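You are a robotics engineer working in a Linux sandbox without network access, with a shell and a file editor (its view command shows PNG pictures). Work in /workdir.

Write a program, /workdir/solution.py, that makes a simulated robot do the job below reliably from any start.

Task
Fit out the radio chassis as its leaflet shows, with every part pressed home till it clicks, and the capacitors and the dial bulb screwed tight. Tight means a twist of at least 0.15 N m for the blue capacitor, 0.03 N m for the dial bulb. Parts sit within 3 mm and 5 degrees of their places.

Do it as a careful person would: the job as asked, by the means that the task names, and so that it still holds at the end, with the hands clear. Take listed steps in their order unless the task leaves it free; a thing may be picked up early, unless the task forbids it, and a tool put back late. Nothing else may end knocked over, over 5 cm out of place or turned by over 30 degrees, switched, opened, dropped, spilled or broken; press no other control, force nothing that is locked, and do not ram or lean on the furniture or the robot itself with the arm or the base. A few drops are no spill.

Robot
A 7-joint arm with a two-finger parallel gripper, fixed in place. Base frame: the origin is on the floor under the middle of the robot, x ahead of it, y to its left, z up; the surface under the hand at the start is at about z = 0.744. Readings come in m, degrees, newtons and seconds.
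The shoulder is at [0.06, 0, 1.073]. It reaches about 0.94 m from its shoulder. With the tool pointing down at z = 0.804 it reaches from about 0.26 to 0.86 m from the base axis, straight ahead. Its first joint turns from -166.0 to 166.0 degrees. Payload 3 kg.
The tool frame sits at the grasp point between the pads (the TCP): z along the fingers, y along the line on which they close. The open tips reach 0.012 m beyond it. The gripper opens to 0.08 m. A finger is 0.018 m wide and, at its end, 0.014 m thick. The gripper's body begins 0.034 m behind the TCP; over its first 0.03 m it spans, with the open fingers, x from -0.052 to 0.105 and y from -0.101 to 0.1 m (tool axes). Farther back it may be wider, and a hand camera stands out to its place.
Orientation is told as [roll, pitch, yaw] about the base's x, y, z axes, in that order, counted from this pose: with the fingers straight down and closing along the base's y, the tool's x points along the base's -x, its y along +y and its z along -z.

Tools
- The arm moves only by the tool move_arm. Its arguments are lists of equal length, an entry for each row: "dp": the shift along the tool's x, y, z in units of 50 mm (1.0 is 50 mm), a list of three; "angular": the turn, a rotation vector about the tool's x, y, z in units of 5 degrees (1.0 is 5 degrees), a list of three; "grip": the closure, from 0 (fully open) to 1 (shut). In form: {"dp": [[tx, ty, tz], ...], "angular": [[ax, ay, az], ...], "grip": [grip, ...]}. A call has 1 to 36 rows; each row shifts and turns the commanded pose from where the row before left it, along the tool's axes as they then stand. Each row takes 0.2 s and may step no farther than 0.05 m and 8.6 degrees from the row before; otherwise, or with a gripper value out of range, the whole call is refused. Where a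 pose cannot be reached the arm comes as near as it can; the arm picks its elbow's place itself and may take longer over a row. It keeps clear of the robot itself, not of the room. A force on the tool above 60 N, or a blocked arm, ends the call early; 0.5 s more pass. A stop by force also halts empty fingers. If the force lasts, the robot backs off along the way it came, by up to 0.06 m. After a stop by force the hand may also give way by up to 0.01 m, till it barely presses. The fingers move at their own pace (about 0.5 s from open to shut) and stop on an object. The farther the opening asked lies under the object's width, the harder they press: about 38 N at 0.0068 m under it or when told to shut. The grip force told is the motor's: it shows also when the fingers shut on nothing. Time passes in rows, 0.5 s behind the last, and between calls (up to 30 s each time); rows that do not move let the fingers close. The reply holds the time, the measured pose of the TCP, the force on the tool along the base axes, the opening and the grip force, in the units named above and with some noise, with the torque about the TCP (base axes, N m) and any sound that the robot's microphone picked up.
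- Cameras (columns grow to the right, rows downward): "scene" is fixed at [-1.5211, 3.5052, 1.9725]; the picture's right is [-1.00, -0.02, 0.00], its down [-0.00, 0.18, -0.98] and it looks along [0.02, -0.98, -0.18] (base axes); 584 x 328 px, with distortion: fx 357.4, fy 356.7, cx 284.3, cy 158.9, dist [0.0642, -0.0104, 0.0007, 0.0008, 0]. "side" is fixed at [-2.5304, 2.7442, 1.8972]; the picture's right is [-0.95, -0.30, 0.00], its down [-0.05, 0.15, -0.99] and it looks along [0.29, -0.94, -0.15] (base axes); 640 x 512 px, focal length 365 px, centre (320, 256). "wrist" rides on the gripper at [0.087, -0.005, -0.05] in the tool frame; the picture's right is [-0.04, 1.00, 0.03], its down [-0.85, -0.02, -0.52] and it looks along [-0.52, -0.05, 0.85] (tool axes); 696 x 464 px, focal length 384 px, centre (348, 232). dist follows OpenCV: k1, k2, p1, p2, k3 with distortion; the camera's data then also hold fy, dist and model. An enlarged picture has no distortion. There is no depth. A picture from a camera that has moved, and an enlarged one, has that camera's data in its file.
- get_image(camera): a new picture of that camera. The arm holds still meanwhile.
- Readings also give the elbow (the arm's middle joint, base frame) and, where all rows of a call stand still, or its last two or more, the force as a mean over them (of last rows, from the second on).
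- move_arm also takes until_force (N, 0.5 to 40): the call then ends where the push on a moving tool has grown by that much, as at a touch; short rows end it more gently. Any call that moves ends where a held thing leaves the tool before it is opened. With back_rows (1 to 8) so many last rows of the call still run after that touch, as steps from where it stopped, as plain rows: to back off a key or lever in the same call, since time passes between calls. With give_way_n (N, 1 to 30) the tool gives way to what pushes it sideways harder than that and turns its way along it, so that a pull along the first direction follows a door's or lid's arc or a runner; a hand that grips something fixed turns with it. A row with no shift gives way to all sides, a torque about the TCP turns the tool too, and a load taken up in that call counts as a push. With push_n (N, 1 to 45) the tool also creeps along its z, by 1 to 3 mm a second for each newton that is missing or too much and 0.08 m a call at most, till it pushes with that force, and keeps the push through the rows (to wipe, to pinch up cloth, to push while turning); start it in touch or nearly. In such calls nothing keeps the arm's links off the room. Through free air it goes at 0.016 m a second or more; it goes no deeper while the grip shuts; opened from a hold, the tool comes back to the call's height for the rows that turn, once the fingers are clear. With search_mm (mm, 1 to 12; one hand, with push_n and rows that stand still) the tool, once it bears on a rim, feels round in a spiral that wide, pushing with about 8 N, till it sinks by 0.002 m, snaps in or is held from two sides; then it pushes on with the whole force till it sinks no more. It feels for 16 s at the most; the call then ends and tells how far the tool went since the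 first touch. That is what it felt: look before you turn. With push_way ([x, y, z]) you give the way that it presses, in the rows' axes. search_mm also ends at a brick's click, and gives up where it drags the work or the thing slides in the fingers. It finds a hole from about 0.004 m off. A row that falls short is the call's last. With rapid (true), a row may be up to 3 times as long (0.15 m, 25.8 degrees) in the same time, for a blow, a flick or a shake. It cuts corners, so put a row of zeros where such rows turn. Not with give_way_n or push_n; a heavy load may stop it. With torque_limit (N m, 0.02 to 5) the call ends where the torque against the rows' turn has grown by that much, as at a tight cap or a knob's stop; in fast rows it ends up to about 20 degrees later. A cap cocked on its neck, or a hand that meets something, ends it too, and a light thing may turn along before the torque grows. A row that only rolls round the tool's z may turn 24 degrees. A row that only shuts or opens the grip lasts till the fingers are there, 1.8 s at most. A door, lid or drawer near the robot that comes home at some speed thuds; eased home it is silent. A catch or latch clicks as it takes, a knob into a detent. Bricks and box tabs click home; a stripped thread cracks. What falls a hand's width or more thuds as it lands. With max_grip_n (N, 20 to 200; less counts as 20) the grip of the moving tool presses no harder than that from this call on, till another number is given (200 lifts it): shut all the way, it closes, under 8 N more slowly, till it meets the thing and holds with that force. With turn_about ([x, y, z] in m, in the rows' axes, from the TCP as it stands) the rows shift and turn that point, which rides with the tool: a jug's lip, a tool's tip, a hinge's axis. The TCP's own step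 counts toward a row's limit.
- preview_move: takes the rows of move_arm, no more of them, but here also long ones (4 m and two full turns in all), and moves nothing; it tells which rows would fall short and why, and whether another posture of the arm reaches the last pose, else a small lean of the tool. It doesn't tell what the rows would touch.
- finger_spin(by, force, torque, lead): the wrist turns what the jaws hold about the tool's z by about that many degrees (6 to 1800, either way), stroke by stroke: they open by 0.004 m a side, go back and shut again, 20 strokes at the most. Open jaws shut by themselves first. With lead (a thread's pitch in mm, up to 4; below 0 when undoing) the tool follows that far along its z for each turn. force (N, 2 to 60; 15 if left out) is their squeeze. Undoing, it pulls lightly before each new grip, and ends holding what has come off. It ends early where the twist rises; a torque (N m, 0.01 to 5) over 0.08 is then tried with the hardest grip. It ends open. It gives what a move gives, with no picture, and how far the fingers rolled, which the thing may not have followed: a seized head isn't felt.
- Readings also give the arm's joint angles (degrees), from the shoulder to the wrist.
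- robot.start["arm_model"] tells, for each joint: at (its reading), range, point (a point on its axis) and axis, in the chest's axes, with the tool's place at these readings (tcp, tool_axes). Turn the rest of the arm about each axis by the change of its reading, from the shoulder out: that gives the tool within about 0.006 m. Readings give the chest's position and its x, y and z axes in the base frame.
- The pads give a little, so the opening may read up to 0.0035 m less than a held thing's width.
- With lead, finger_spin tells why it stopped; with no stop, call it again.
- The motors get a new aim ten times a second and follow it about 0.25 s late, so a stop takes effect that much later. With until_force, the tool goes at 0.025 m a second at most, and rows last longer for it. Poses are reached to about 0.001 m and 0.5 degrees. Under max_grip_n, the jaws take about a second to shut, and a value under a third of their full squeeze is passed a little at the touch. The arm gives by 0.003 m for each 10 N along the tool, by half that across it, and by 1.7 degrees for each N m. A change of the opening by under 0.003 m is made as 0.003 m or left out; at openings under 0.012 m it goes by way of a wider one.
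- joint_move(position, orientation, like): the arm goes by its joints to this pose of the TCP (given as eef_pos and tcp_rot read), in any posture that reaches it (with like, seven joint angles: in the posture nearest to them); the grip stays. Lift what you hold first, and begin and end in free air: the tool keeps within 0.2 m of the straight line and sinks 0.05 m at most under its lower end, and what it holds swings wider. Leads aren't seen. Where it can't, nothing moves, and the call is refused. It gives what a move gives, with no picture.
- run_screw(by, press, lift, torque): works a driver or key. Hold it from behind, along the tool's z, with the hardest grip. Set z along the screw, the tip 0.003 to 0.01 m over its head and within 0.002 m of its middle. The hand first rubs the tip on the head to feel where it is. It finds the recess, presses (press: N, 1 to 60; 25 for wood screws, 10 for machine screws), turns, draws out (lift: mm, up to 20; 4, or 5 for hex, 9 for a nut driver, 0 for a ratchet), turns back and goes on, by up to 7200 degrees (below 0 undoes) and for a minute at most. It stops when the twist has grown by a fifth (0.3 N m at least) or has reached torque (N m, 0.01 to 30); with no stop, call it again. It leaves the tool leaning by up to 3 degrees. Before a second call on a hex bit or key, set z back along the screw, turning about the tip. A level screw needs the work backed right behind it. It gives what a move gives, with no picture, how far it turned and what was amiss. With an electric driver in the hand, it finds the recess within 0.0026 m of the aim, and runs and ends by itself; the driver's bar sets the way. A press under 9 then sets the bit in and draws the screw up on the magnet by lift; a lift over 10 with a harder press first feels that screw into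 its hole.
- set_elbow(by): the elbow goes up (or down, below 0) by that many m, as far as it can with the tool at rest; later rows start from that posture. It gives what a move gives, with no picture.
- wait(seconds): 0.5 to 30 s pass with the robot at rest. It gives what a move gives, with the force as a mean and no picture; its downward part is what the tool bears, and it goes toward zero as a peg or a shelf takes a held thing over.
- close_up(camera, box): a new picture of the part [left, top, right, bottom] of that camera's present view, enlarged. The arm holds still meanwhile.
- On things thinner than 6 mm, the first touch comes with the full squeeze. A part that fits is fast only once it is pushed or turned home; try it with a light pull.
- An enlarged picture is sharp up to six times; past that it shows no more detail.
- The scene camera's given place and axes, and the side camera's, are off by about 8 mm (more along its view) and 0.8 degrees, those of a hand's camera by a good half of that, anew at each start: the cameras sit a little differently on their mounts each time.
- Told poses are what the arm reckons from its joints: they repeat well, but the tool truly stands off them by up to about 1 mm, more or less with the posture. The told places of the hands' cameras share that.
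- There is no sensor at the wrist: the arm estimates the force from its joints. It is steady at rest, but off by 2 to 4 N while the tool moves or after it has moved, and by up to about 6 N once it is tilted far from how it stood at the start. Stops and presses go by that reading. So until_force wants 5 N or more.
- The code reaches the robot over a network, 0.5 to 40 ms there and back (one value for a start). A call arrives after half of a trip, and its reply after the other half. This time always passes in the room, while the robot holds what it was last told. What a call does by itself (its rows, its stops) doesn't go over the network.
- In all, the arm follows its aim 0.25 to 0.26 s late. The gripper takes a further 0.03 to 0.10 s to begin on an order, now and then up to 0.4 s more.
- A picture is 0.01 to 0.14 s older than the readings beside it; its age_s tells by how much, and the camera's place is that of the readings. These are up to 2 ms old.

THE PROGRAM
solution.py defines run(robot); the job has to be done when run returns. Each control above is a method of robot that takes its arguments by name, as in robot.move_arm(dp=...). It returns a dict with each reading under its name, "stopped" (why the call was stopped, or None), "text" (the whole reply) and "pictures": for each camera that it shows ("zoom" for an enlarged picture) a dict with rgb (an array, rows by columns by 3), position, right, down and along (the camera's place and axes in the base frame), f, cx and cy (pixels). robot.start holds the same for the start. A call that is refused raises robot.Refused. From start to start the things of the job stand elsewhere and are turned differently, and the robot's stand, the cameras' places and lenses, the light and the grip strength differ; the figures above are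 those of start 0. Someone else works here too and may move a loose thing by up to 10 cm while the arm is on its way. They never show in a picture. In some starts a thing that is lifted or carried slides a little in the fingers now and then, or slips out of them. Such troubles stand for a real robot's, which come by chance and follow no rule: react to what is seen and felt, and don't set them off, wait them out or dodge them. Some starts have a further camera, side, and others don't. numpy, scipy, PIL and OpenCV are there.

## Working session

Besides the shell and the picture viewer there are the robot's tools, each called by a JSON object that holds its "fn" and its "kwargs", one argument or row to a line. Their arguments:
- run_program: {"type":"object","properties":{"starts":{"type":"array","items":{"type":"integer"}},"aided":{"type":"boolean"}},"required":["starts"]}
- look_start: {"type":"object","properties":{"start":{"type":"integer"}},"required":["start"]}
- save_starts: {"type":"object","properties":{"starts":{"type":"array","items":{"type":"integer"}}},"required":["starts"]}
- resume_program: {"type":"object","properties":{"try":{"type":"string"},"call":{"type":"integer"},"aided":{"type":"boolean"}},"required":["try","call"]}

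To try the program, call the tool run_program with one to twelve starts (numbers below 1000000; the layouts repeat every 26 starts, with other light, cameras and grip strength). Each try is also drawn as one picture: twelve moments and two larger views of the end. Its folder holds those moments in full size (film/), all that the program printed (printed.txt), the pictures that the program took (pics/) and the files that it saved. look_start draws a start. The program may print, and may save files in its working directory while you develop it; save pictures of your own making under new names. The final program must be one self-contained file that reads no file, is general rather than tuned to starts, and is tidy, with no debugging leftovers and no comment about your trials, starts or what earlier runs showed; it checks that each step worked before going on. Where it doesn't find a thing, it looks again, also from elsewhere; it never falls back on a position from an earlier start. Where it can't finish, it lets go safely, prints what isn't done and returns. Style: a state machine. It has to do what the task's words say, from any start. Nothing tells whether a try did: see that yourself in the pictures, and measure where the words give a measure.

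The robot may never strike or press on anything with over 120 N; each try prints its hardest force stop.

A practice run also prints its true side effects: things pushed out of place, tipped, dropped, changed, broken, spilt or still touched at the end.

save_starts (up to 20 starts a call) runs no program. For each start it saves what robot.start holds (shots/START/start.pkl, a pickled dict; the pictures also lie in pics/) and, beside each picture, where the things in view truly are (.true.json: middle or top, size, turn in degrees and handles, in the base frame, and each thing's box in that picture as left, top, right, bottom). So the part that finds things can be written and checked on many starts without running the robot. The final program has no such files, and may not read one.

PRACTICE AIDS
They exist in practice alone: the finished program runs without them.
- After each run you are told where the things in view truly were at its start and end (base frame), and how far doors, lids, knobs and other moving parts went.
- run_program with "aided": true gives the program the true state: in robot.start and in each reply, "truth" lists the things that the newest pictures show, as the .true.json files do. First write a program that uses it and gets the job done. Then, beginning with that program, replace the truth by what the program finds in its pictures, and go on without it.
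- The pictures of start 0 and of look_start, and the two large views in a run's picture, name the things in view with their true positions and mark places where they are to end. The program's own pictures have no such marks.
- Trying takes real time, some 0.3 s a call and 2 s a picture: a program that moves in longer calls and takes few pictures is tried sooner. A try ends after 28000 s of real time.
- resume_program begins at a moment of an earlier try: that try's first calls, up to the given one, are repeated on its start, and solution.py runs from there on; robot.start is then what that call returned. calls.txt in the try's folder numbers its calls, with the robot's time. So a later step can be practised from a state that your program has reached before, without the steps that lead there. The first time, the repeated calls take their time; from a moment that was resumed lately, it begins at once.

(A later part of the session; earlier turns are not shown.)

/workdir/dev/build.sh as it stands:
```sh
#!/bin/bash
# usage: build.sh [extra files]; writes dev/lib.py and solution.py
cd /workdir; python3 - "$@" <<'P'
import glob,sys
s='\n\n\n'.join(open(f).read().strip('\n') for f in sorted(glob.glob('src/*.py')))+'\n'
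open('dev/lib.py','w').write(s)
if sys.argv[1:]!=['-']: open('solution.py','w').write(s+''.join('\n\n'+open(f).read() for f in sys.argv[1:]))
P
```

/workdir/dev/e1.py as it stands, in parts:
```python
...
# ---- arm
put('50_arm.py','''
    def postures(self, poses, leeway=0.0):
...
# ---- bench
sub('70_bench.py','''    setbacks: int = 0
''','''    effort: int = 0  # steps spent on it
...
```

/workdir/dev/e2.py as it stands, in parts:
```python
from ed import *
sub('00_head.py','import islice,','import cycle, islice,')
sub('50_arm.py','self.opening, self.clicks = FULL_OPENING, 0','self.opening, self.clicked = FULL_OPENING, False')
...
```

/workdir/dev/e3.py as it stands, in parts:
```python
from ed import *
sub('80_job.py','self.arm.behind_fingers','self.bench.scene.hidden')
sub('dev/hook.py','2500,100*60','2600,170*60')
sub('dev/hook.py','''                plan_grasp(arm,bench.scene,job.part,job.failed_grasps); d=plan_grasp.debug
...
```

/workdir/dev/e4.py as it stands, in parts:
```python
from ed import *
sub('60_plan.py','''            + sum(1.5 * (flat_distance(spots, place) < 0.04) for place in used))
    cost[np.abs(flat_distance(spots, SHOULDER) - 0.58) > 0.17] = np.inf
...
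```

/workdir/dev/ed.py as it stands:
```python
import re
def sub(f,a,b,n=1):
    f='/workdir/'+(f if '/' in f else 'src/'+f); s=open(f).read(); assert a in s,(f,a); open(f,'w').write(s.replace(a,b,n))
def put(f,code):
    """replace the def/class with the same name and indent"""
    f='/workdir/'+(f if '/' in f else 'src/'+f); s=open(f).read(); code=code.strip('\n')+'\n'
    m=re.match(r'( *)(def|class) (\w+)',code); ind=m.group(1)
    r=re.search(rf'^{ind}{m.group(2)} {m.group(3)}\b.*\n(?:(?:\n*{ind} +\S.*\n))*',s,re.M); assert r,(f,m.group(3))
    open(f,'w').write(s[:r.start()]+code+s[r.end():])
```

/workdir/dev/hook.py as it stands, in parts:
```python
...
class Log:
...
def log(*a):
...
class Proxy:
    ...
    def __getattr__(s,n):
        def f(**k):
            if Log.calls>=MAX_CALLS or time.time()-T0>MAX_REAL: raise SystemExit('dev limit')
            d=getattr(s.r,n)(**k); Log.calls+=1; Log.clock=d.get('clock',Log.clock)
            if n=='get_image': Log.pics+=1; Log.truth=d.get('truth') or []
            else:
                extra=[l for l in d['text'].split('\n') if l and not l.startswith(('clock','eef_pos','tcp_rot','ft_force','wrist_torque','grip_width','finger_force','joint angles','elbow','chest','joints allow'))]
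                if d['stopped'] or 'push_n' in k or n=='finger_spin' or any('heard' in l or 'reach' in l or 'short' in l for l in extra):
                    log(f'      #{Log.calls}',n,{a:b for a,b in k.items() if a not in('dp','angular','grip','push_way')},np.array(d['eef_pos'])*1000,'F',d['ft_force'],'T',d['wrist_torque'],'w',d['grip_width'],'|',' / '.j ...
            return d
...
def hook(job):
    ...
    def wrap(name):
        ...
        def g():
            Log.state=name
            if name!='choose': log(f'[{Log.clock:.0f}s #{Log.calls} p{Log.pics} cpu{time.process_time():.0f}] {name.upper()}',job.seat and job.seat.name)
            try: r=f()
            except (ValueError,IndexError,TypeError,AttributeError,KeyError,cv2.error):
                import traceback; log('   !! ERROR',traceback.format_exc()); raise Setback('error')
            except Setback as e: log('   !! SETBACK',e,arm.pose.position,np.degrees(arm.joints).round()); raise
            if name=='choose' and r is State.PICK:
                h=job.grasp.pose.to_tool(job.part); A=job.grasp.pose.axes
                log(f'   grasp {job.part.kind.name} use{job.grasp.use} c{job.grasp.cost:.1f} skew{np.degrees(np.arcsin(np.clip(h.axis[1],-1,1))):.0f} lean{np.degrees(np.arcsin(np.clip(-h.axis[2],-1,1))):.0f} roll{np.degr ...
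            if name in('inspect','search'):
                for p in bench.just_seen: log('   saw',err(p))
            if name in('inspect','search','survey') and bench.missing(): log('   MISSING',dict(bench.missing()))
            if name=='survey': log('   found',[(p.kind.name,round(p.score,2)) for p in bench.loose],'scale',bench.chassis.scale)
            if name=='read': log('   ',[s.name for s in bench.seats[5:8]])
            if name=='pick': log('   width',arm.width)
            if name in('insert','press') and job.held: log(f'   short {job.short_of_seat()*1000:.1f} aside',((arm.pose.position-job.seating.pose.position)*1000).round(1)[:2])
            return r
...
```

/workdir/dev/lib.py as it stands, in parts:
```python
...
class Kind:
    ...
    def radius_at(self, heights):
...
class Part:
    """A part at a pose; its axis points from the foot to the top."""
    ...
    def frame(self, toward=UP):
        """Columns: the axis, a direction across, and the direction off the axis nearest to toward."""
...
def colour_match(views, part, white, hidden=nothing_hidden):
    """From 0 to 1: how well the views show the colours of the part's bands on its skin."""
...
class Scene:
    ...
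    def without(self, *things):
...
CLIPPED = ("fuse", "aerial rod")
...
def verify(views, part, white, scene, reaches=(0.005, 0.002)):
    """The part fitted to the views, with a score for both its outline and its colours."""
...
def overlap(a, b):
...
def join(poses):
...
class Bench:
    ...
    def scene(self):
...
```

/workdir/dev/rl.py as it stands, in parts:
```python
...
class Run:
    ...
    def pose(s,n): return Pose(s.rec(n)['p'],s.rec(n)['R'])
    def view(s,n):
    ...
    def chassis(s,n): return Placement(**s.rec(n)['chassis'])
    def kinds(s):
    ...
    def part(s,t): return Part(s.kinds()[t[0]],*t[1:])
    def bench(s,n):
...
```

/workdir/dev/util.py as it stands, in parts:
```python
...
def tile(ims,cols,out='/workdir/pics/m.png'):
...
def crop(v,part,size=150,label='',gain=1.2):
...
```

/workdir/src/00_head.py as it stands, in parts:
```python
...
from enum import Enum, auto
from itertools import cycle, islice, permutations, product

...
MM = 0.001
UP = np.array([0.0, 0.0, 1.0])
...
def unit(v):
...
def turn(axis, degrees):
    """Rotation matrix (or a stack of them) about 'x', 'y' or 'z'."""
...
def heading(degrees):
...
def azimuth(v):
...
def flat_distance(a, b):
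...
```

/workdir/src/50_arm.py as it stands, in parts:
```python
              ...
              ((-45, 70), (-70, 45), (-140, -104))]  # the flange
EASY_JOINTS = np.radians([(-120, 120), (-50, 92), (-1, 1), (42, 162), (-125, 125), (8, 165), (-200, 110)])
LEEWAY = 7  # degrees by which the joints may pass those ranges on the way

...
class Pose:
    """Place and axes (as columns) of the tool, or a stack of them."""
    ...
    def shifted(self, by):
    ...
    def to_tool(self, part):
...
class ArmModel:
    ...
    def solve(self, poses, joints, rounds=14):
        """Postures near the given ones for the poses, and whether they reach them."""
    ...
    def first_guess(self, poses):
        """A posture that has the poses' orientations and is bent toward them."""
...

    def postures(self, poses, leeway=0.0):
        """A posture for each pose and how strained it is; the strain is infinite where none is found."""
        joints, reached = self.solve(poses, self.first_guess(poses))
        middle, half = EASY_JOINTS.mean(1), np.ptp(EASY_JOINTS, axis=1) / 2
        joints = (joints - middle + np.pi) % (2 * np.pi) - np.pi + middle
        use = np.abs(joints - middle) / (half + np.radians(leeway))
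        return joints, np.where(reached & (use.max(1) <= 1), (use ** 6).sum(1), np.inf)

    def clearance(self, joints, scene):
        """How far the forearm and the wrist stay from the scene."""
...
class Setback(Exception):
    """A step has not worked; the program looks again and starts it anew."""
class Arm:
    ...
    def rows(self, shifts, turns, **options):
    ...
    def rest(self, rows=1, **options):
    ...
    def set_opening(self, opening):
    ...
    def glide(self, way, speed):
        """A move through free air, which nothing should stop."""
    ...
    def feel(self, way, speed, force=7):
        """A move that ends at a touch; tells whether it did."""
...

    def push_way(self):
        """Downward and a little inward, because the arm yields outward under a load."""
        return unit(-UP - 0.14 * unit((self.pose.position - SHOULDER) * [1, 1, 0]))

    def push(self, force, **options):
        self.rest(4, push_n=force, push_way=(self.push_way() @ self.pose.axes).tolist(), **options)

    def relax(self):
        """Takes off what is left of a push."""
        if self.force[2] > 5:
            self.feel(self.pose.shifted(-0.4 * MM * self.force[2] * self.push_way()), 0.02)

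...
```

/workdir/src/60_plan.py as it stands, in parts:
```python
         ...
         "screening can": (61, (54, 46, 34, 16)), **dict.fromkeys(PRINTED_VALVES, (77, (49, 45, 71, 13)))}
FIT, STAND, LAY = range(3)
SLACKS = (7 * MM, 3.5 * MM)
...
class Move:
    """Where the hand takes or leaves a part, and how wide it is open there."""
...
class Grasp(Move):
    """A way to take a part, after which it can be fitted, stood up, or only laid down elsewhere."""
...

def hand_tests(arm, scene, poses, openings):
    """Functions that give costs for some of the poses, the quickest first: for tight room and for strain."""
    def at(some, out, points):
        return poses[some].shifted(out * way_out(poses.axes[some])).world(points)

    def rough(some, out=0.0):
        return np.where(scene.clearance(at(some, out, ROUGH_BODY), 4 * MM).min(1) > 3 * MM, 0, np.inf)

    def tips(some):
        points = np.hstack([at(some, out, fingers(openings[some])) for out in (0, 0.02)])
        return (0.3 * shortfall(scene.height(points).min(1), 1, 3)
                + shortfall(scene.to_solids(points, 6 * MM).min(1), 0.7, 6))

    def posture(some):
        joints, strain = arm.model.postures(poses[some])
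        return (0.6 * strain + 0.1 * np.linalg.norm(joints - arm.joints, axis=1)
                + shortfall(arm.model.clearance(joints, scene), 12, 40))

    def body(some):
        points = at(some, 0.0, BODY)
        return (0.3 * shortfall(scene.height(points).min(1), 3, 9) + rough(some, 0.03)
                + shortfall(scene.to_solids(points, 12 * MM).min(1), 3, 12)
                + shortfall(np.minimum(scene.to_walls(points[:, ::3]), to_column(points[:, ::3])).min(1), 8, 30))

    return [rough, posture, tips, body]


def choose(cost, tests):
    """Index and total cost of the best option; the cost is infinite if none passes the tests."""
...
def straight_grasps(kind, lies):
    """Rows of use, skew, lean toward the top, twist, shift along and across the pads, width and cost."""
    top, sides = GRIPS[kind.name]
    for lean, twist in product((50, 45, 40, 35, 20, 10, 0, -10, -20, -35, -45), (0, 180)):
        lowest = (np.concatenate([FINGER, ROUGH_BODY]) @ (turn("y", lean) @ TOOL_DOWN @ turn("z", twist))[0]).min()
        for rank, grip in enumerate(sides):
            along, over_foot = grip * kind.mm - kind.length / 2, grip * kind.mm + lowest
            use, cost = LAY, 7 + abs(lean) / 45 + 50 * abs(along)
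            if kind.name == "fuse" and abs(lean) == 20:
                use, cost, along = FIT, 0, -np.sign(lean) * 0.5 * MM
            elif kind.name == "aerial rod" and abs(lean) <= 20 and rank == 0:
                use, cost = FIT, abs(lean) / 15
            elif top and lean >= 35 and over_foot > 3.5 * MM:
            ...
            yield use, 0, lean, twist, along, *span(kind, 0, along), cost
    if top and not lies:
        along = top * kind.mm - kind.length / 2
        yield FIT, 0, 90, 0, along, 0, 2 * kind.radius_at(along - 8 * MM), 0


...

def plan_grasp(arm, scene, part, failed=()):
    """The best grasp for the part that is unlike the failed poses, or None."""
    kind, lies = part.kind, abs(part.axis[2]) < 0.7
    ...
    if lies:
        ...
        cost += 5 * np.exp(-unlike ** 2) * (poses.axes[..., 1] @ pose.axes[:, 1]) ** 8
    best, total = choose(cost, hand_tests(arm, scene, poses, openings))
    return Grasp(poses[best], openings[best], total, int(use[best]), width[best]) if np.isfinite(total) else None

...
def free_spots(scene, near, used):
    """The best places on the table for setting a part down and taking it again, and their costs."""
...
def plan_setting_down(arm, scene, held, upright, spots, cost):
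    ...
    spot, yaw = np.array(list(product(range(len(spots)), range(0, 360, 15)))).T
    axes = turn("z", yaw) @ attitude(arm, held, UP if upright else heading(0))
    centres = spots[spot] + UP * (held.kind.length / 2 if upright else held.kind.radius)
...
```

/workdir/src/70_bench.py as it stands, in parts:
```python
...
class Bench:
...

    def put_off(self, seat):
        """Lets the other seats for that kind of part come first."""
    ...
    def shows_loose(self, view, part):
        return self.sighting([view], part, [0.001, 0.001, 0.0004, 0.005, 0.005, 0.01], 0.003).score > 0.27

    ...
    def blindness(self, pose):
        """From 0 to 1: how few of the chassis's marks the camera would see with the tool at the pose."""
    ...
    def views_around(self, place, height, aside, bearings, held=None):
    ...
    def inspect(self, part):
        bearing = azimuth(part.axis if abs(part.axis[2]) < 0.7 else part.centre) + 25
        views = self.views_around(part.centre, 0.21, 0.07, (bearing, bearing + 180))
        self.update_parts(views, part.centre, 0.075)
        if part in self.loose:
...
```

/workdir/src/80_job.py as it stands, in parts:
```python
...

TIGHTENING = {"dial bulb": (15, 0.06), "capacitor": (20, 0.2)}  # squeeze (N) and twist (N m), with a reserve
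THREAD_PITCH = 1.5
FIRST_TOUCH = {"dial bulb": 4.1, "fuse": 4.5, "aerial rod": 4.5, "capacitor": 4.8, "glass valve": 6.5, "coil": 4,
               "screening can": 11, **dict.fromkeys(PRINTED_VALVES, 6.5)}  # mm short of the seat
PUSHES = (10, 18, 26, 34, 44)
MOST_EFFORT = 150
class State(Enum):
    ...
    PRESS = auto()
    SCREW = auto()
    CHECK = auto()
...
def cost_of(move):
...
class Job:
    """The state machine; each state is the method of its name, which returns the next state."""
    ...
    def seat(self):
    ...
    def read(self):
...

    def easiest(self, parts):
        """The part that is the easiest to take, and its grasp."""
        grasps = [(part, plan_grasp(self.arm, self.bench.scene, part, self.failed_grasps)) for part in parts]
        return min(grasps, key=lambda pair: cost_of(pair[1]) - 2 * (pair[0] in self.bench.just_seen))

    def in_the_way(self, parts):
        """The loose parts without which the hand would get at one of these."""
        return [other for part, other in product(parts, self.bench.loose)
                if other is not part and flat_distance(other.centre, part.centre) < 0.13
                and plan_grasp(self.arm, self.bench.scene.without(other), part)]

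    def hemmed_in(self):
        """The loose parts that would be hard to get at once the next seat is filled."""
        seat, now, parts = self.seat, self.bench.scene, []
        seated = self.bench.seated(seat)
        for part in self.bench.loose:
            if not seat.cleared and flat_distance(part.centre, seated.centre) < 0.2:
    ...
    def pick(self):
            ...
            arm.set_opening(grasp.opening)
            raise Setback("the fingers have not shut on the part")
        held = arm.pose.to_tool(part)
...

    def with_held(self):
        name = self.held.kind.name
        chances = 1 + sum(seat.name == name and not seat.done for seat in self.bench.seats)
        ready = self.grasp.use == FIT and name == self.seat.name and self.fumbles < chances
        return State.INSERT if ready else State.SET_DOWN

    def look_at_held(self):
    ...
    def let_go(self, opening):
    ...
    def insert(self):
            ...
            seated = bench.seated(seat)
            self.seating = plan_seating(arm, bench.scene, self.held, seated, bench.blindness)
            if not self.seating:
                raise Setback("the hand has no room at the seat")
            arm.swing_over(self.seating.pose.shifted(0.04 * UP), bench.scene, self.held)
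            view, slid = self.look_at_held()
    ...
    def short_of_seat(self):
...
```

```bash
cd /workdir; sed -n 206,211p runs/029_start1/calls.txt | cut -c1-200; sed -n 112,128p runs/029_start1/log.txt | cut -c1-160;  sed -n 332,348p runs/029_start9/log.txt | cut -c1-160; grep -h "finger_spin" runs/029_start[019]/log.txt | sed 's/F \[.*mean force[^/]*//' | cut -c1-220 | head -20; grep -h "sight" runs/029_start[019]/log.txt | awk '{for(i=1;i<=NF;i++) if($i ~ /^s0/) print $i,$0}' | sort | head -6 | cut -c1-150;  grep -h "saw" runs/029_start[019]/log.txt | awk '{for(i=1;i<=NF;i++) if($i ~ /^s0/) print $i,$0}' | sort | head -6 | cut -c1-150; grep -c "chassis False" runs/029_start[019]/log.txt
```

```text
206 330.8 s get_image
207 331.9 s move_arm
208 333.6 s move_arm
209 334.7 s move_arm
210 335.9 s move_arm
211 337.9 s move_arm
   width 0.0251
[516s #337 p80 cpu32] INSERT capacitor
      #339 move_arm {} [666.8  -7.6 895.7] F [-1.9, -1.4, -0.3] T [0.12, -0.21, 0.11] w 0.0 | stopped in row 9: the held thing left the tool; the commanded pose
   !! SETBACK stopped in row 9: the held thing left the tool; the commanded pose is now the measured one [ 0.667 -0.008  0.896] [ -3.  23.   3. 115.  -2.  42. -
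[519s #339 p80 cpu33] RECOVER capacitor
[522s #341 p80 cpu33] SEARCH capacitor
   saw capacitor s0.63 tilt 84 (true 83) err [ 0.6 -0.6 -0.7]
[536s #353 p84 cpu34] INSPECT capacitor
   saw capacitor s0.73 tilt 90 (true 90) err [ 0.8 -0.7 -0. ]
   grasp capacitor use2 c9.9 skew0 lean20 roll0 at [16. -0. 11.] w26.0 open40 xyz [ 0.722 -0.337  0.759]
[544s #359 p86 cpu34] PICK capacitor
   sight pick capacitor s0.00 tilt 90 (true 90) err [66.1 20.5 -0. ] off [ 0.3  0.3 -0. ]
   width 0.04
[549s #363 p87 cpu35] INSPECT capacitor
   saw capacitor s0.72 tilt 90 (true 90) err [ 0.1 -0.6  0.3]
[558s #370 p89 cpu36] INSPECT capacitor
   saw capacitor s0.66 tilt 83 (true 83) err [ 0.6 -0.4 -0.4]
      #758 move_arm {'until_force': 7} [562.   51.6 835.6] F [3.0, 0.3, -0.5] T [0.15, -0.15, 0.08] w 0.0182 | stopped in row 2: UF
[1257s #760 p157 cpu46] CHECK glass valve
   chassis True moved [ 0.1 -0.2  0. ] 0.03 err [-0.1  0. ]
   sight check glass valve s0.43 tilt 0 (true 0) err [ 0.5  0.6 -2. ] off [-0.1  0.2 -1.4]
[1258s #762 p158 cpu46] INSPECT glass valve
   saw glass valve s0.67 tilt 90 (true 0) err [ 94.4  -4.6 -18.8]
   !! SETBACK the hand does not get at the glass valve [0.69  0.28  0.875] [ 52.  43. -23.  95. -42.  52. -90.]
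[1265s #768 p160 cpu49] RECOVER glass valve
[1270s #769 p160 cpu52] INSPECT glass valve
   saw glass valve s0.52 tilt 90 (true 90) err [-0.4 -0.3 -0.6]
   grasp glass valve use2 c10.7 skew0 lean-20 roll-0 at [-2. -0. 12.] w19.6 open34 xyz [0.727 0.222 0.754]
[1280s #775 p162 cpu53] PICK glass valve
   sight pick glass valve s0.74 tilt 90 (true 90) err [ 0.1 -0.1 -0.5] off [0.5 0.3 0.1]
   width 0.0177
[1290s #783 p163 cpu53] SET_DOWN glass valve
      #787 move_arm {'until_force': 7} [347.5 566.8 765.8] F [0.7, -0.3, -0.5] T [0.01, 0.0, -0.08] w 0.0177 | stopped in row 13: UF
[1304s #789 p163 cpu53] INSPECT glass valve
      #175 finger_spin {'by': 1400, 'lead': 1.5, 'force': 15, 'torque': 0.06} [618.3  39.4 819.6] / fingers rolled: 960.0 / strokes: 8 / stopped: the twist at the wrist rose to the torque asked for
      #176 finger_spin {'by': 1400, 'lead': 1.5, 'force': 15, 'torque': 0.06} [618.4  39.4 819.6] / fingers rolled: 2.0 / strokes: 2 / stopped: the twist at the wrist rose to the torque asked for
      #292 finger_spin {'by': 1400, 'lead': 1.5, 'force': 20, 'torque': 0.2} [622.9 -76.1 850.2] / fingers rolled: 1000.0 / strokes: 8 / stopped: the twist at the wrist rose to the torque asked for
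      #293 finger_spin {'by': 1400, 'lead': 1.5, 'force': 20, 'torque': 0.2} [623.  -76.1 850.1] / fingers rolled: 2.0 / strokes: 2 / stopped: the twist at the wrist rose to the torque asked for
      #346 finger_spin {'by': 1400, 'lead': 1.5, 'force': 20, 'torque': 0.2} [ 625.  -134.8  849.9] / fingers rolled: 1020.0 / strokes: 7
      #347 finger_spin {'by': 1400, 'lead': 1.5, 'force': 20, 'torque': 0.2} [ 625.1 -134.5  850.7] / fingers rolled: 2.0 / strokes: 2 / stopped: the twist at the wrist rose to the torque asked for
      #191 finger_spin {'by': 1400, 'lead': 1.5, 'force': 15, 'torque': 0.06} [633.7 102.5 819.9] / fingers rolled: 813.0 / strokes: 7 / stopped: the twist at the wrist rose to the torque asked for
      #192 finger_spin {'by': 1400, 'lead': 1.5, 'force': 15, 'torque': 0.06} [633.6 102.6 820. ] / fingers rolled: 2.0 / strokes: 2 / stopped: the twist at the wrist rose to the torque asked for
      #441 finger_spin {'by': 1400, 'lead': 1.5, 'force': 20, 'torque': 0.2} [667.2  -7.5 850.7] / fingers rolled: 961.0 / strokes: 9 / stopped: the twist at the wrist rose to the torque asked for
      #442 finger_spin {'by': 1400, 'lead': 1.5, 'force': 20, 'torque': 0.2} [667.3  -7.5 850.9] / fingers rolled: 2.0 / strokes: 2 / stopped: the twist at the wrist rose to the torque asked for
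      #586 finger_spin {'by': 1400, 'lead': 1.5, 'force': 20, 'torque': 0.2} [683.8 -63.  850.7] / fingers rolled: 965.0 / strokes: 9 / stopped: the twist at the wrist rose to the torque asked for
      #587 finger_spin {'by': 1400, 'lead': 1.5, 'force': 20, 'torque': 0.2} [683.6 -63.  850.7] / fingers rolled: 2.0 / strokes: 2 / stopped: the twist at the wrist rose to the torque asked for
      #192 finger_spin {'by': 1400, 'lead': 1.5, 'force': 15, 'torque': 0.06} [612.3 112.2 818.3] / fingers rolled: 798.0 / strokes: 7 / stopped: the twist at the wrist rose to the torque asked for
      #193 finger_spin {'by': 1400, 'lead': 1.5, 'force': 15, 'torque': 0.06} [612.5 112.1 818.4] / fingers rolled: 3.0 / strokes: 2 / stopped: the twist at the wrist rose to the torque asked for
      #357 finger_spin {'by': 1400, 'lead': 1.5, 'force': 20, 'torque': 0.2} [631.8  -2.7 850. ] / fingers rolled: 920.0 / strokes: 8 / stopped: the twist at the wrist rose to the torque asked for
      #358 finger_spin {'by': 1400, 'lead': 1.5, 'force': 20, 'torque': 0.2} [632.   -2.2 849.9] / fingers rolled: 16.0 / strokes: 2 / stopped: the twist at the wrist rose to the torque asked for
      #411 finger_spin {'by': 1400, 'lead': 1.5, 'force': 20, 'torque': 0.2} [643.7 -59.4 848.6] / fingers rolled: 911.0 / strokes: 8 / stopped: the twist at the wrist rose to the torque asked for
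      #412 finger_spin {'by': 1400, 'lead': 1.5, 'force': 20, 'torque': 0.2} [643.9 -59.6 848.8] / fingers rolled: 2.0 / strokes: 2 / stopped: the twist at the wrist rose to the torque asked for
s0.00    sight pick capacitor s0.00 tilt 90 (true 90) err [66.1 20.5 -0. ] off [ 0.3  0.3 -0. ]
s0.02    sight pick glass valve s0.02 tilt 93 (true 90) err [  8.  -52.1  -1.2] off [ 0.1 -0.  -0. ]
s0.23    sight pick glass valve s0.23 tilt 0 (true 0) err [-0.4  0.4 -0.4] off [-0.1 -0.3 -0.1]
s0.23    sight pick glass valve s0.23 tilt 0 (true 0) err [-0.5  0.2 -0.4] off [-0.2 -1.  -0.1]
s0.24    sight pick glass valve s0.24 tilt 0 (true 0) err [-0.4  0.4 -0.4] off [-0.2 -0.2 -0.1]
s0.25    sight pick glass valve s0.25 tilt 0 (true 0) err [-0.4  0.2 -0.4] off [-0.  -1.  -0.2]
s0.23    saw gold valve s0.23 tilt 0 (true 0) err [-0.9  0.1 -0.6]
s0.26    saw grey valve s0.26 tilt 0 (true 0) err [ 0.4  0.3 -0.6]
s0.28    saw capacitor s0.28 tilt 0 (true 0) err [-0.3 -0.5 -0.6]
s0.28    saw glass valve s0.28 tilt 0 (true 0) err [-0.2  0.6 -0.3]
s0.28    saw red valve s0.28 tilt 0 (true 0) err [-0.1 -0.4 -0.6]
s0.29    saw glass valve s0.29 tilt 0 (true 0) err [-0.4  0.4 -0.3]
runs/029_start0/log.txt:2
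runs/029_start1/log.txt:0
runs/029_start9/log.txt:0
```

```bash
cd /workdir; export OMP_NUM_THREADS=1; dev/build.sh -; cat > dev/t32.py <<'EOF'
from rl import *
ims=[]
for name in ('029_start0','029_start1','029_start9'):
    R=Run(name); o=[]
    for a,r in zip(R.data,R.data[1:]):
        if r['state']==a['state']=='inspect' and r['part'][1] is a['part'][1] and abs(r['part'][2][2])>0.9:
            b=R.bench(r['pic']); p=R.part(r['part']); V=[R.view(a['pic']),R.view(r['pic'])]; sc=b.scene.without(*[q for q in b.loose if overlap(q,p)])
            f=verify(V,p,b.white,sc); c=colour_match(V,f,b.white,sc.hidden); o.append(f'{p.kind.name[:5]} {f.score/c:.2f}x{c:.2f}')
            if f.score<0.31: ims+=[crop(v,f,200,f'{name[-1]} {f.score/c:.2f}x{c:.2f}',1) for v in V]
    print(name,' | '.join(o))
tile(ims[:18],6)
EOF
python3 dev/t32.py
```

```text
029_start0 dial  0.83x0.88 | capac 0.77x0.50 | capac 0.71x0.50 | grey  0.70x0.46 | gold  0.22x0.62 | red v 0.69x0.51 | glass 0.58x0.79 | glass 0.60x0.72 | glass 0.58x0.70 | coil 0.81x0.71 | coil 0.81x0.72 | scree 0.73x0.95 | scree 0.77x0.95 | scree 0.71x0.80
029_start1 dial  0.73x0.81 | capac 0.73x0.72 | capac 0.79x0.47 | capac 0.74x0.70 | capac 0.78x0.47 | gold  0.68x0.71 | grey  0.71x0.70 | red v 0.71x0.78 | glass 0.59x0.78 | glass 0.60x0.79 | glass 0.59x0.80 | coil 0.78x0.82 | coil 0.79x0.76 | scree 0.73x0.85 | scree 0.80x0.88 | scree 0.79x0.88
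029_start9 dial  0.64x0.86 | capac 0.72x0.67 | capac 0.65x0.43 | capac 0.70x0.69 | gold  0.53x0.43 | grey  0.53x0.49 | red v 0.51x0.54 | glass 0.41x0.69 | glass 0.41x0.67 | glass 0.41x0.68 | glass 0.43x0.70 | glass 0.45x0.74 | glass 0.43x0.71 | coil 0.60x0.77 | coil 0.44x0.79 | scree 0.72x0.77 | scree 0.73x0.79 | scree 0.76x0.83
```

View /workdir/pics/m.png

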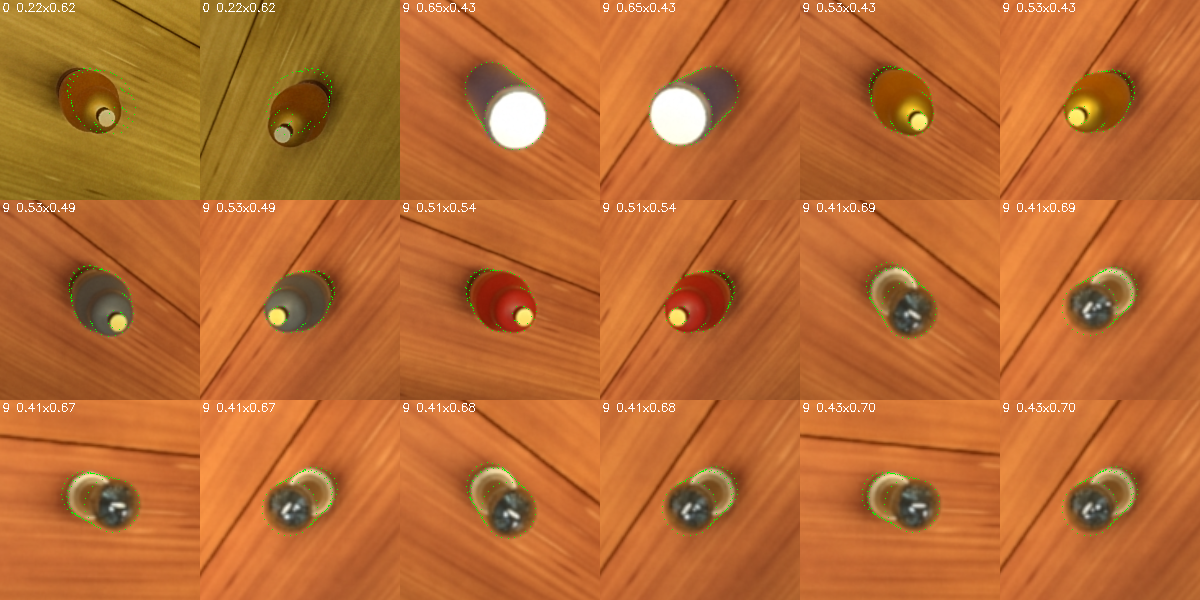

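```bash
cd /workdir/dev && cat > e5.py <<'EOF'
from ed import *
sub('00_head.py','from itertools','from functools import cache\nfrom itertools')
sub('50_arm.py','(42, 162), (-125, 125), (8, 165)','(42, 165), (-125, 125), (5, 165)')
sub('50_arm.py','LEEWAY = 7','GIVE = 0.4 * MM  # for each newton of a push\nMOST_PUSH = 45\nLEEWAY = 7')
put('50_arm.py','''
    def push_way(self):
        """Downward and a little aside, because the loaded arm yields outward and along the tool."""
        return unit(-UP + (0.25 * self.pose.axes[:, 2] - 0.14 * heading(azimuth(self.pose.position))) * [1, 1, 0])
''')
put('50_arm.py','''
    def push(self, force, **options):
        way = self.push_way() @ self.pose.axes
        self.rest(4, push_n=min(force, MOST_PUSH), push_way=way.tolist(), **options)
        if force > MOST_PUSH and not (self.clicked or self.stopped):
            self.rows(np.outer([0.5, 0.5, 0, 0], way) * (force - MOST_PUSH) * GIVE, np.zeros((4, 3)))
''')
sub('50_arm.py','-0.4 * MM * self.force[2]','-GIVE * self.force[2]')
sub('60_plan.py','def hand_tests(arm, scene, poses, openings):','def hand_tests(arm, scene, poses, openings, leeway=0.0):')
sub('60_plan.py','arm.model.postures(poses[some])','arm.model.postures(poses[some], leeway)')
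sub('60_plan.py','''        yield FIT, 0, 90, 0, along, 0, 2 * kind.radius_at(along - 8 * MM), 0
''','''        leaning = [] if kind.name in TIGHTENING else product((76, 64), (0, 180))
        for lean, twist in [(90, 0), *leaning]:
            yield FIT, 0, lean, twist, along, 0, 2 * kind.radius_at(along - 8 * MM), (90 - lean) / 12
''')
sub('60_plan.py','FIT, STAND, LAY = range(3)','''TIGHTENING = {"dial bulb": (15, 0.06), "capacitor": (20, 0.2)}  # squeeze (N) and twist (N m), with a reserve
FIT, STAND, LAY = range(3)''')
sub('80_job.py','''TIGHTENING = {"dial bulb": (15, 0.06), "capacitor": (20, 0.2)}  # squeeze (N) and twist (N m), with a reserve\n''','')
sub('60_plan.py','''def plan_grasp(arm, scene, part, failed=()):
    """The best grasp for the part that is unlike the failed poses, or None."""''','''def plan_grasp(arm, scene, part, failed=(), seating_cost=lambda held, width: 0):
    """The best grasp for the part that is unlike the failed poses and suits its seat, or None."""''')
sub('60_plan.py','''    best, total = choose(cost, hand_tests(arm, scene, poses, openings))
    return Grasp(''','''    _, first, alike = np.unique([use, lean, twist, bite], axis=1, return_index=True, return_inverse=True)
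    at_seat = cache(lambda i: seating_cost(poses[i].to_tool(part), width[i]) if use[i] == FIT else 0)
    tests = hand_tests(arm, scene, poses, openings) + [lambda some: list(map(at_seat, first[alike.ravel()[some]]))]
    best, total = choose(cost, tests)
    return Grasp(''')
put('60_plan.py','''
def attitude(held, axis, upward):
    """Axes of the tool that turn the held part's axis that way; if it lies, that side of the tool is up."""
    toward = upward + np.array([0.001, 0, -0.1]) if abs(axis[2]) < 0.7 else np.array([0.0, 1.0, 0.0])
    return replace(held, axis=axis).frame() @ held.frame(toward).T
''')
put('60_plan.py','''
def plan_seating(arm, scene, held, width, seated, blindness, leeway):
    """The best pose of the hand that has the held part where the seated one is to be, or None."""
    clipped = held.kind.name in CLIPPED
    yaw, slack = np.array(list(product(range(0, 360, 180 if clipped else 10), SLACKS))).T
    axes = turn("z", yaw) @ attitude(held, seated.axis, -UP)
    poses, openings = Pose(seated.centre - axes @ held.centre, axes), width + 2 * slack
    tests = hand_tests(arm, scene, poses.shifted(UP * 3 * MM * clipped), openings, leeway)
    tests.append(lambda some: [3 * blindness(poses[i].shifted(0.02 * UP)) for i in some])
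    best, total = choose(1.0 * (slack < 5 * MM), tests)
    return Move(poses[best], openings[best], total) if np.isfinite(total) else None
''')
sub('60_plan.py','attitude(arm, held, UP if upright else heading(0))','attitude(held, UP if upright else heading(0), arm.pose.axes[2])')
sub('70_bench.py','''        bearing = azimuth(part.axis if abs(part.axis[2]) < 0.7 else part.centre) + 25
        views = self.views_around(part.centre, 0.21, 0.07, (bearing, bearing + 180))
''','''        if abs(part.axis[2]) < 0.7:
            views = self.views_around(part.centre, 0.21, 0.07, azimuth(part.axis) + np.array([25, 205]))
        else:
            views = self.views_around(part.centre, 0.19, 0.115, azimuth(part.centre) + np.array([90, 270]))
''')
sub('70_bench.py','.score > 0.27','.score > 0.2')
sub('80_job.py','PUSHES = (10, 18, 26, 34, 44)','PUSHES = (10, 18, 26, 34, 42, 53)\nMATCHED = ("screening can",)  # these look alike, but each clicks in one of their seats only')
sub('80_job.py','    SCREW = auto()','    TAMP = auto()\n    SCREW = auto()')
put('80_job.py','''
    def easiest(self, parts):
        """The part that is the easiest to take, and its grasp."""
        grasps = [(part, plan_grasp(self.arm, self.bench.scene, part, self.failed_grasps, self.seating_cost))
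                  for part in parts]
        return min(grasps, key=lambda pair: cost_of(pair[1]) - 2 * (pair[0] in self.bench.just_seen))

    def seating_for(self, held, width, leeway):
        bench = self.bench
        seated = bench.seated(bench.free_seats(held.kind.name)[0])
        return plan_seating(self.arm, bench.scene, held, width, seated, bench.blindness, leeway)

    def seating_cost(self, held, width):
        seating = self.seating_for(held, width, 0)
        return min(0.3 * seating.cost, 3) if seating else np.inf
''')
sub('70_bench.py','''    def put_off(self, seat):''','''    def free_seats(self, name):
        return [seat for seat in self.seats if seat.name == name and not seat.done]

    def put_off(self, seat):''')
put('80_job.py','''
    def with_held(self):
        name = self.held.kind.name
        ready = self.grasp.use == FIT and name == self.seat.name and self.fumbles < 2 * len(self.bench.free_seats(name))
        return State.INSERT if ready else State.SET_DOWN
''')
sub('80_job.py','''            self.seating = plan_seating(arm, bench.scene, self.held, seated, bench.blindness)
            if not self.seating:
                raise Setback("the hand has no room at the seat")
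''','''            self.seating = self.seating_for(self.held, arm.width, LEEWAY / 2)
            if not self.seating:
                return State.SET_DOWN
''')
put('80_job.py','''
    def push_till_click(self, travel):
        """Pushes harder and harder, unless the hand goes aside or sinks too far; tells whether it sank so far.

        A part that may belong in a seat not yet tried is only pushed lightly.
        """
        arm, name, start = self.arm, self.seat.name, self.arm.pose.position
        lightly = name in MATCHED and self.fumbles < len(self.bench.free_seats(name)) - 1
        for force in PUSHES[:3] if lightly else PUSHES:
            if arm.clicked or flat_distance(arm.pose.position, start) > 3.5 * MM:
                break
            arm.push(force)
            if start[2] - arm.pose.position[2] > travel:
                return True
        return False

    def press(self):
        sunk = self.push_till_click(self.short_of_seat() + 4 * MM)
        if self.arm.clicked:
            self.let_go(self.seating.opening)
            return State.CHECK
        if sunk:
            return State.TAMP
        self.bench.put_off(self.seat)
        raise Setback("the part does not click")

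    def tamp(self):
        """Presses with the shut fingertips on a part that slides in the grip."""
        arm, held, seating = self.arm, self.held, self.seating
        self.let_go(seating.opening)
        arm.set_opening(0)
        arm.feel(seating.pose, 0.008)
        self.push_till_click(10 * MM)
        arm.relax()
        arm.glide(seating.pose.shifted(0.045 * UP), 0.05)
        arm.set_opening(seating.opening)
        if arm.clicked:
            return State.CHECK
        arm.feel(seating.pose, 0.015)
        arm.set_opening(0)
        self.held = held
        self.bench.put_off(self.seat)
        raise Setback("the part does not click")
''')
sub('80_job.py','raise Setback("the fingers have not shut on the part")','raise Setback("the fingers have not shut on the part")')
sub('dev/hook.py',"if d['stopped'] or 'push_n' in k","if d['stopped'] or (Log.state=='pick' and k.get('grip')==[1,1]) or (Log.state in('press','tamp') and d['ft_force'][2]>40) or 'push_n' in k")
sub('dev/hook.py',"            if name=='pick': log('   width',arm.width)\n","")
sub('dev/hook.py',"'joints allow')","'joints allow','stops so far')")
EOF
python3 e5.py; cat > stress.py <<'EOF'
_hook=hook
def hook(job):
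    """forces the fallbacks"""
    global aim
    seen=set(); press=job.press; aim0=aim
    def press2():
        n=job.seat.name
        if n in('coil','screening can','fuse','glass valve','red valve') and ('t',n) not in seen and not job.arm.clicked:
            seen.add(('t',n)); job.arm.push(10)
            if not job.arm.clicked: return State.TAMP
        return press()
    job.press=press2
    ins=job.insert; off=[0]
    def ins2():
        n=job.seat.name; off[0]=0
        if n in('capacitor','gold valve','dial bulb') or (n in('coil','glass valve','screening can') and len(job.bench.free_seats(n))==1):
            if ('o',n) not in seen: seen.add(('o',n)); off[0]=0.003; log('   OFFSET')
        try: return ins()
        finally: off[0]=0
    job.insert=ins2
    aim=lambda p,h,g: aim0(p,h,g).shifted(np.array([0,off[0],0]))
    _hook(job)
EOF
cd ..; dev/build.sh dev/hook.py dev/stress.py; cat > dev/t33.py <<'EOF'
from rl import *
R=Run('029_start5'); b=R.bench(len(R.data)); job=Job.__new__(Job); job.bench=b; job.arm=b.arm; job.failed_grasps=[]
v=R.view(len(R.data)); b.camera=types.SimpleNamespace(mount=Pose((v.eye-b.arm.pose.position)@b.arm.pose.axes,b.arm.pose.axes.T@v.axes))
spot=free_spots(b.scene,b.chassis.origin,[])[0][0]
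for s in b.seats:
    t=time.process_time(); k=b.kinds[s.name]; p=next(p for p in b.loose if p.kind is k) if s.name in CLIPPED else Part(k,spot+UP*k.length/2,UP)
    _,g=job.easiest([p]); h=g.pose.to_tool(p); m=job.seating_for(h,g.width,3.5)
    print(s.name,g.use,round(g.cost,1),h.axis.round(2),m and (round(m.cost,1),np.degrees(b.arm.model.postures(join([m.pose]))[0]).round()),round(time.process_time()-t,1)); s.done=True
EOF
OMP_NUM_THREADS=1 python3 dev/t33.py
```

```text
dial bulb 0 0.7 [-0.  0. -1.] (np.float64(0.9), array([[  34.,    5.,    0.,  162.,   -0.,   12., -100.]])) 0.2
fuse 0 3.3 [-0.94  0.   -0.34] (np.float64(5.1), array([[ 37.,   4.,   0., 160.,  18.,  34.,  14.]])) 0.1
aerial rod 0 1.0 [1. 0. 0.] (np.float64(1.4), array([[  46.,   -2.,    0.,  164.,    0.,   18., -139.]])) 0.2
capacitor 0 0.4 [-0.  0. -1.] (np.float64(0.2), array([[ 27.,  12.,   0., 143.,  -0.,  25.,  -7.]])) 0.2
capacitor 0 0.4 [-0.  0. -1.] (np.float64(0.3), array([[ 24.,  19.,   0., 132.,  -0.,  30., -39.]])) 0.2
gold valve 0 0.4 [-0.  0. -1.] (np.float64(0.3), array([[ 30.,   2.,   0., 154.,   0.,  24.,  -4.]])) 0.2
grey valve 0 0.3 [-0.  0. -1.] (np.float64(0.3), array([[ 35.,  11.,   0., 142.,  -0.,  28.,  41.]])) 0.2
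red valve 0 0.4 [-0.  0. -1.] (np.float64(0.3), array([[ 39.,   4.,   0., 151.,   0.,  25.,  35.]])) 0.2
glass valve 0 2.9 [ 0.44  0.   -0.9 ] (np.float64(1.7), array([[ 36.,  -5.,   0., 168., -36.,  38., -24.]])) 0.3
glass valve 0 0.5 [-0.  0. -1.] (np.float64(0.6), array([[ 22.,   5.,   0., 158.,  -0.,  17., -22.]])) 0.2
glass valve 0 0.4 [-0.  0. -1.] (np.float64(0.3), array([[ 18.,  18.,   0., 135.,  -0.,  26., -46.]])) 0.3
coil 0 1.5 [ 0.24  0.   -0.97] (np.float64(0.8), array([[ 23.,  -1.,   0., 161.,  13.,  33.,  18.]])) 0.3
coil 0 0.4 [-0.  0. -1.] (np.float64(0.4), array([[ 19.,  10.,   0., 147.,  -0.,  23., -74.]])) 0.2
screening can 0 2.9 [ 0.44  0.   -0.9 ] (np.float64(1.8), array([[ 21.,  -8.,   0., 168.,  36.,  40.,  26.]])) 0.3
screening can 0 0.5 [-0.  0. -1.] (np.float64(0.6), array([[ 22.,   3.,   0., 158.,   0.,  19., -32.]])) 0.3
screening can 0 0.4 [-0.  0. -1.] (np.float64(0.3), array([[ 18.,  17.,   0., 135.,  -0.,  28., -46.]])) 0.2Traceback (most recent call last):
  File "/workdir/dev/e5.py", line 99, in <module>
    put('80_job.py','''
    ~~~^^^^^^^^^^^^^^^^
        def push_till_click(self, travel):
        ^^^^^^^^^^^^^^^^^^^^^^^^^^^^^^^^^^
    ...<40 lines>...
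            raise Setback("the part does not click")
            ^^^^^^^^^^^^^^^^^^^^^^^^^^^^^^^^^^^^^^^^
    ''')
    ^^^^
  File "/workdir/dev/ed.py", line 8, in put
    r=re.search(rf'^{ind}{m.group(2)} {m.group(3)}\b.*\n(?:(?:\n*{ind} +\S.*\n))*',s,re.M); assert r,(f,m.group(3))
                                                                                                   ^
AssertionError: ('/workdir/src/80_job.py', 'push_till_click')
```

```bash
cd /workdir/dev && python3 - <<'EOF'
from ed import *
s=open('e5.py').read(); i=s.index("put('80_job.py','''\n    def push_till_click")
sub('80_job.py','    def press(self):','    def push_till_click(self):')
exec(s[i:])
put('50_arm.py','''
    def postures(self, poses, leeway=0.0):
        """A posture for each pose and how strained it is; the strain is infinite where none is found."""
        joints, reached = self.solve(poses, self.first_guess(poses))
        middle, half = EASY_JOINTS.mean(1), np.ptp(EASY_JOINTS, axis=1) / 2
        off = (joints - middle + np.pi) % (2 * np.pi) - np.pi
        beyond = np.degrees(np.abs(off) - half).max(1, initial=0)
        return middle + off, np.where(reached & (beyond <= leeway), ((off / half) ** 6).sum(1) + beyond, np.inf)
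''')
EOF
cd ..; dev/build.sh dev/hook.py dev/stress.py; OMP_NUM_THREADS=1 python3 dev/t33.py | grep "glass\|can"; grep -n "def press" -A16 src/80_job.py
```

```text
glass valve 0 2.9 [ 0.44  0.   -0.9 ] (np.float64(2.2), array([[ 35.,  -3.,   0., 165., -24.,  42., -17.]])) 0.3
glass valve 0 0.5 [-0.  0. -1.] (np.float64(0.7), array([[ 22.,   5.,   0., 158.,  -0.,  17., -22.]])) 0.2
glass valve 0 0.4 [-0.  0. -1.] (np.float64(0.3), array([[ 18.,  18.,   0., 135.,  -0.,  26., -46.]])) 0.3
screening can 0 2.9 [ 0.44  0.   -0.9 ] (np.float64(2.1), array([[ 33.,  -4.,   0., 163., -12.,  46., -10.]])) 0.3
screening can 0 0.5 [-0.  0. -1.] (np.float64(0.7), array([[ 22.,   3.,   0., 158.,   0.,  19., -32.]])) 0.2
screening can 0 0.4 [-0.  0. -1.] (np.float64(0.3), array([[ 18.,  17.,   0., 135.,  -0.,  28., -46.]])) 0.2
286:    def press(self):
287-        sunk = self.push_till_click(self.short_of_seat() + 4 * MM)
288-        if self.arm.clicked:
289-            self.let_go(self.seating.opening)
290-            return State.CHECK
291-        if sunk:
292-            return State.TAMP
293-        self.bench.put_off(self.seat)
294-        raise Setback("the part does not click")
295-
296-    def tamp(self):
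297-        """Presses with the shut fingertips on a part that slides in the grip."""
298-        arm, held, seating = self.arm, self.held, self.seating
299-        self.let_go(seating.opening)
300-        arm.set_opening(0)
301-        arm.feel(seating.pose, 0.008)
302-        self.push_till_click(10 * MM)
```

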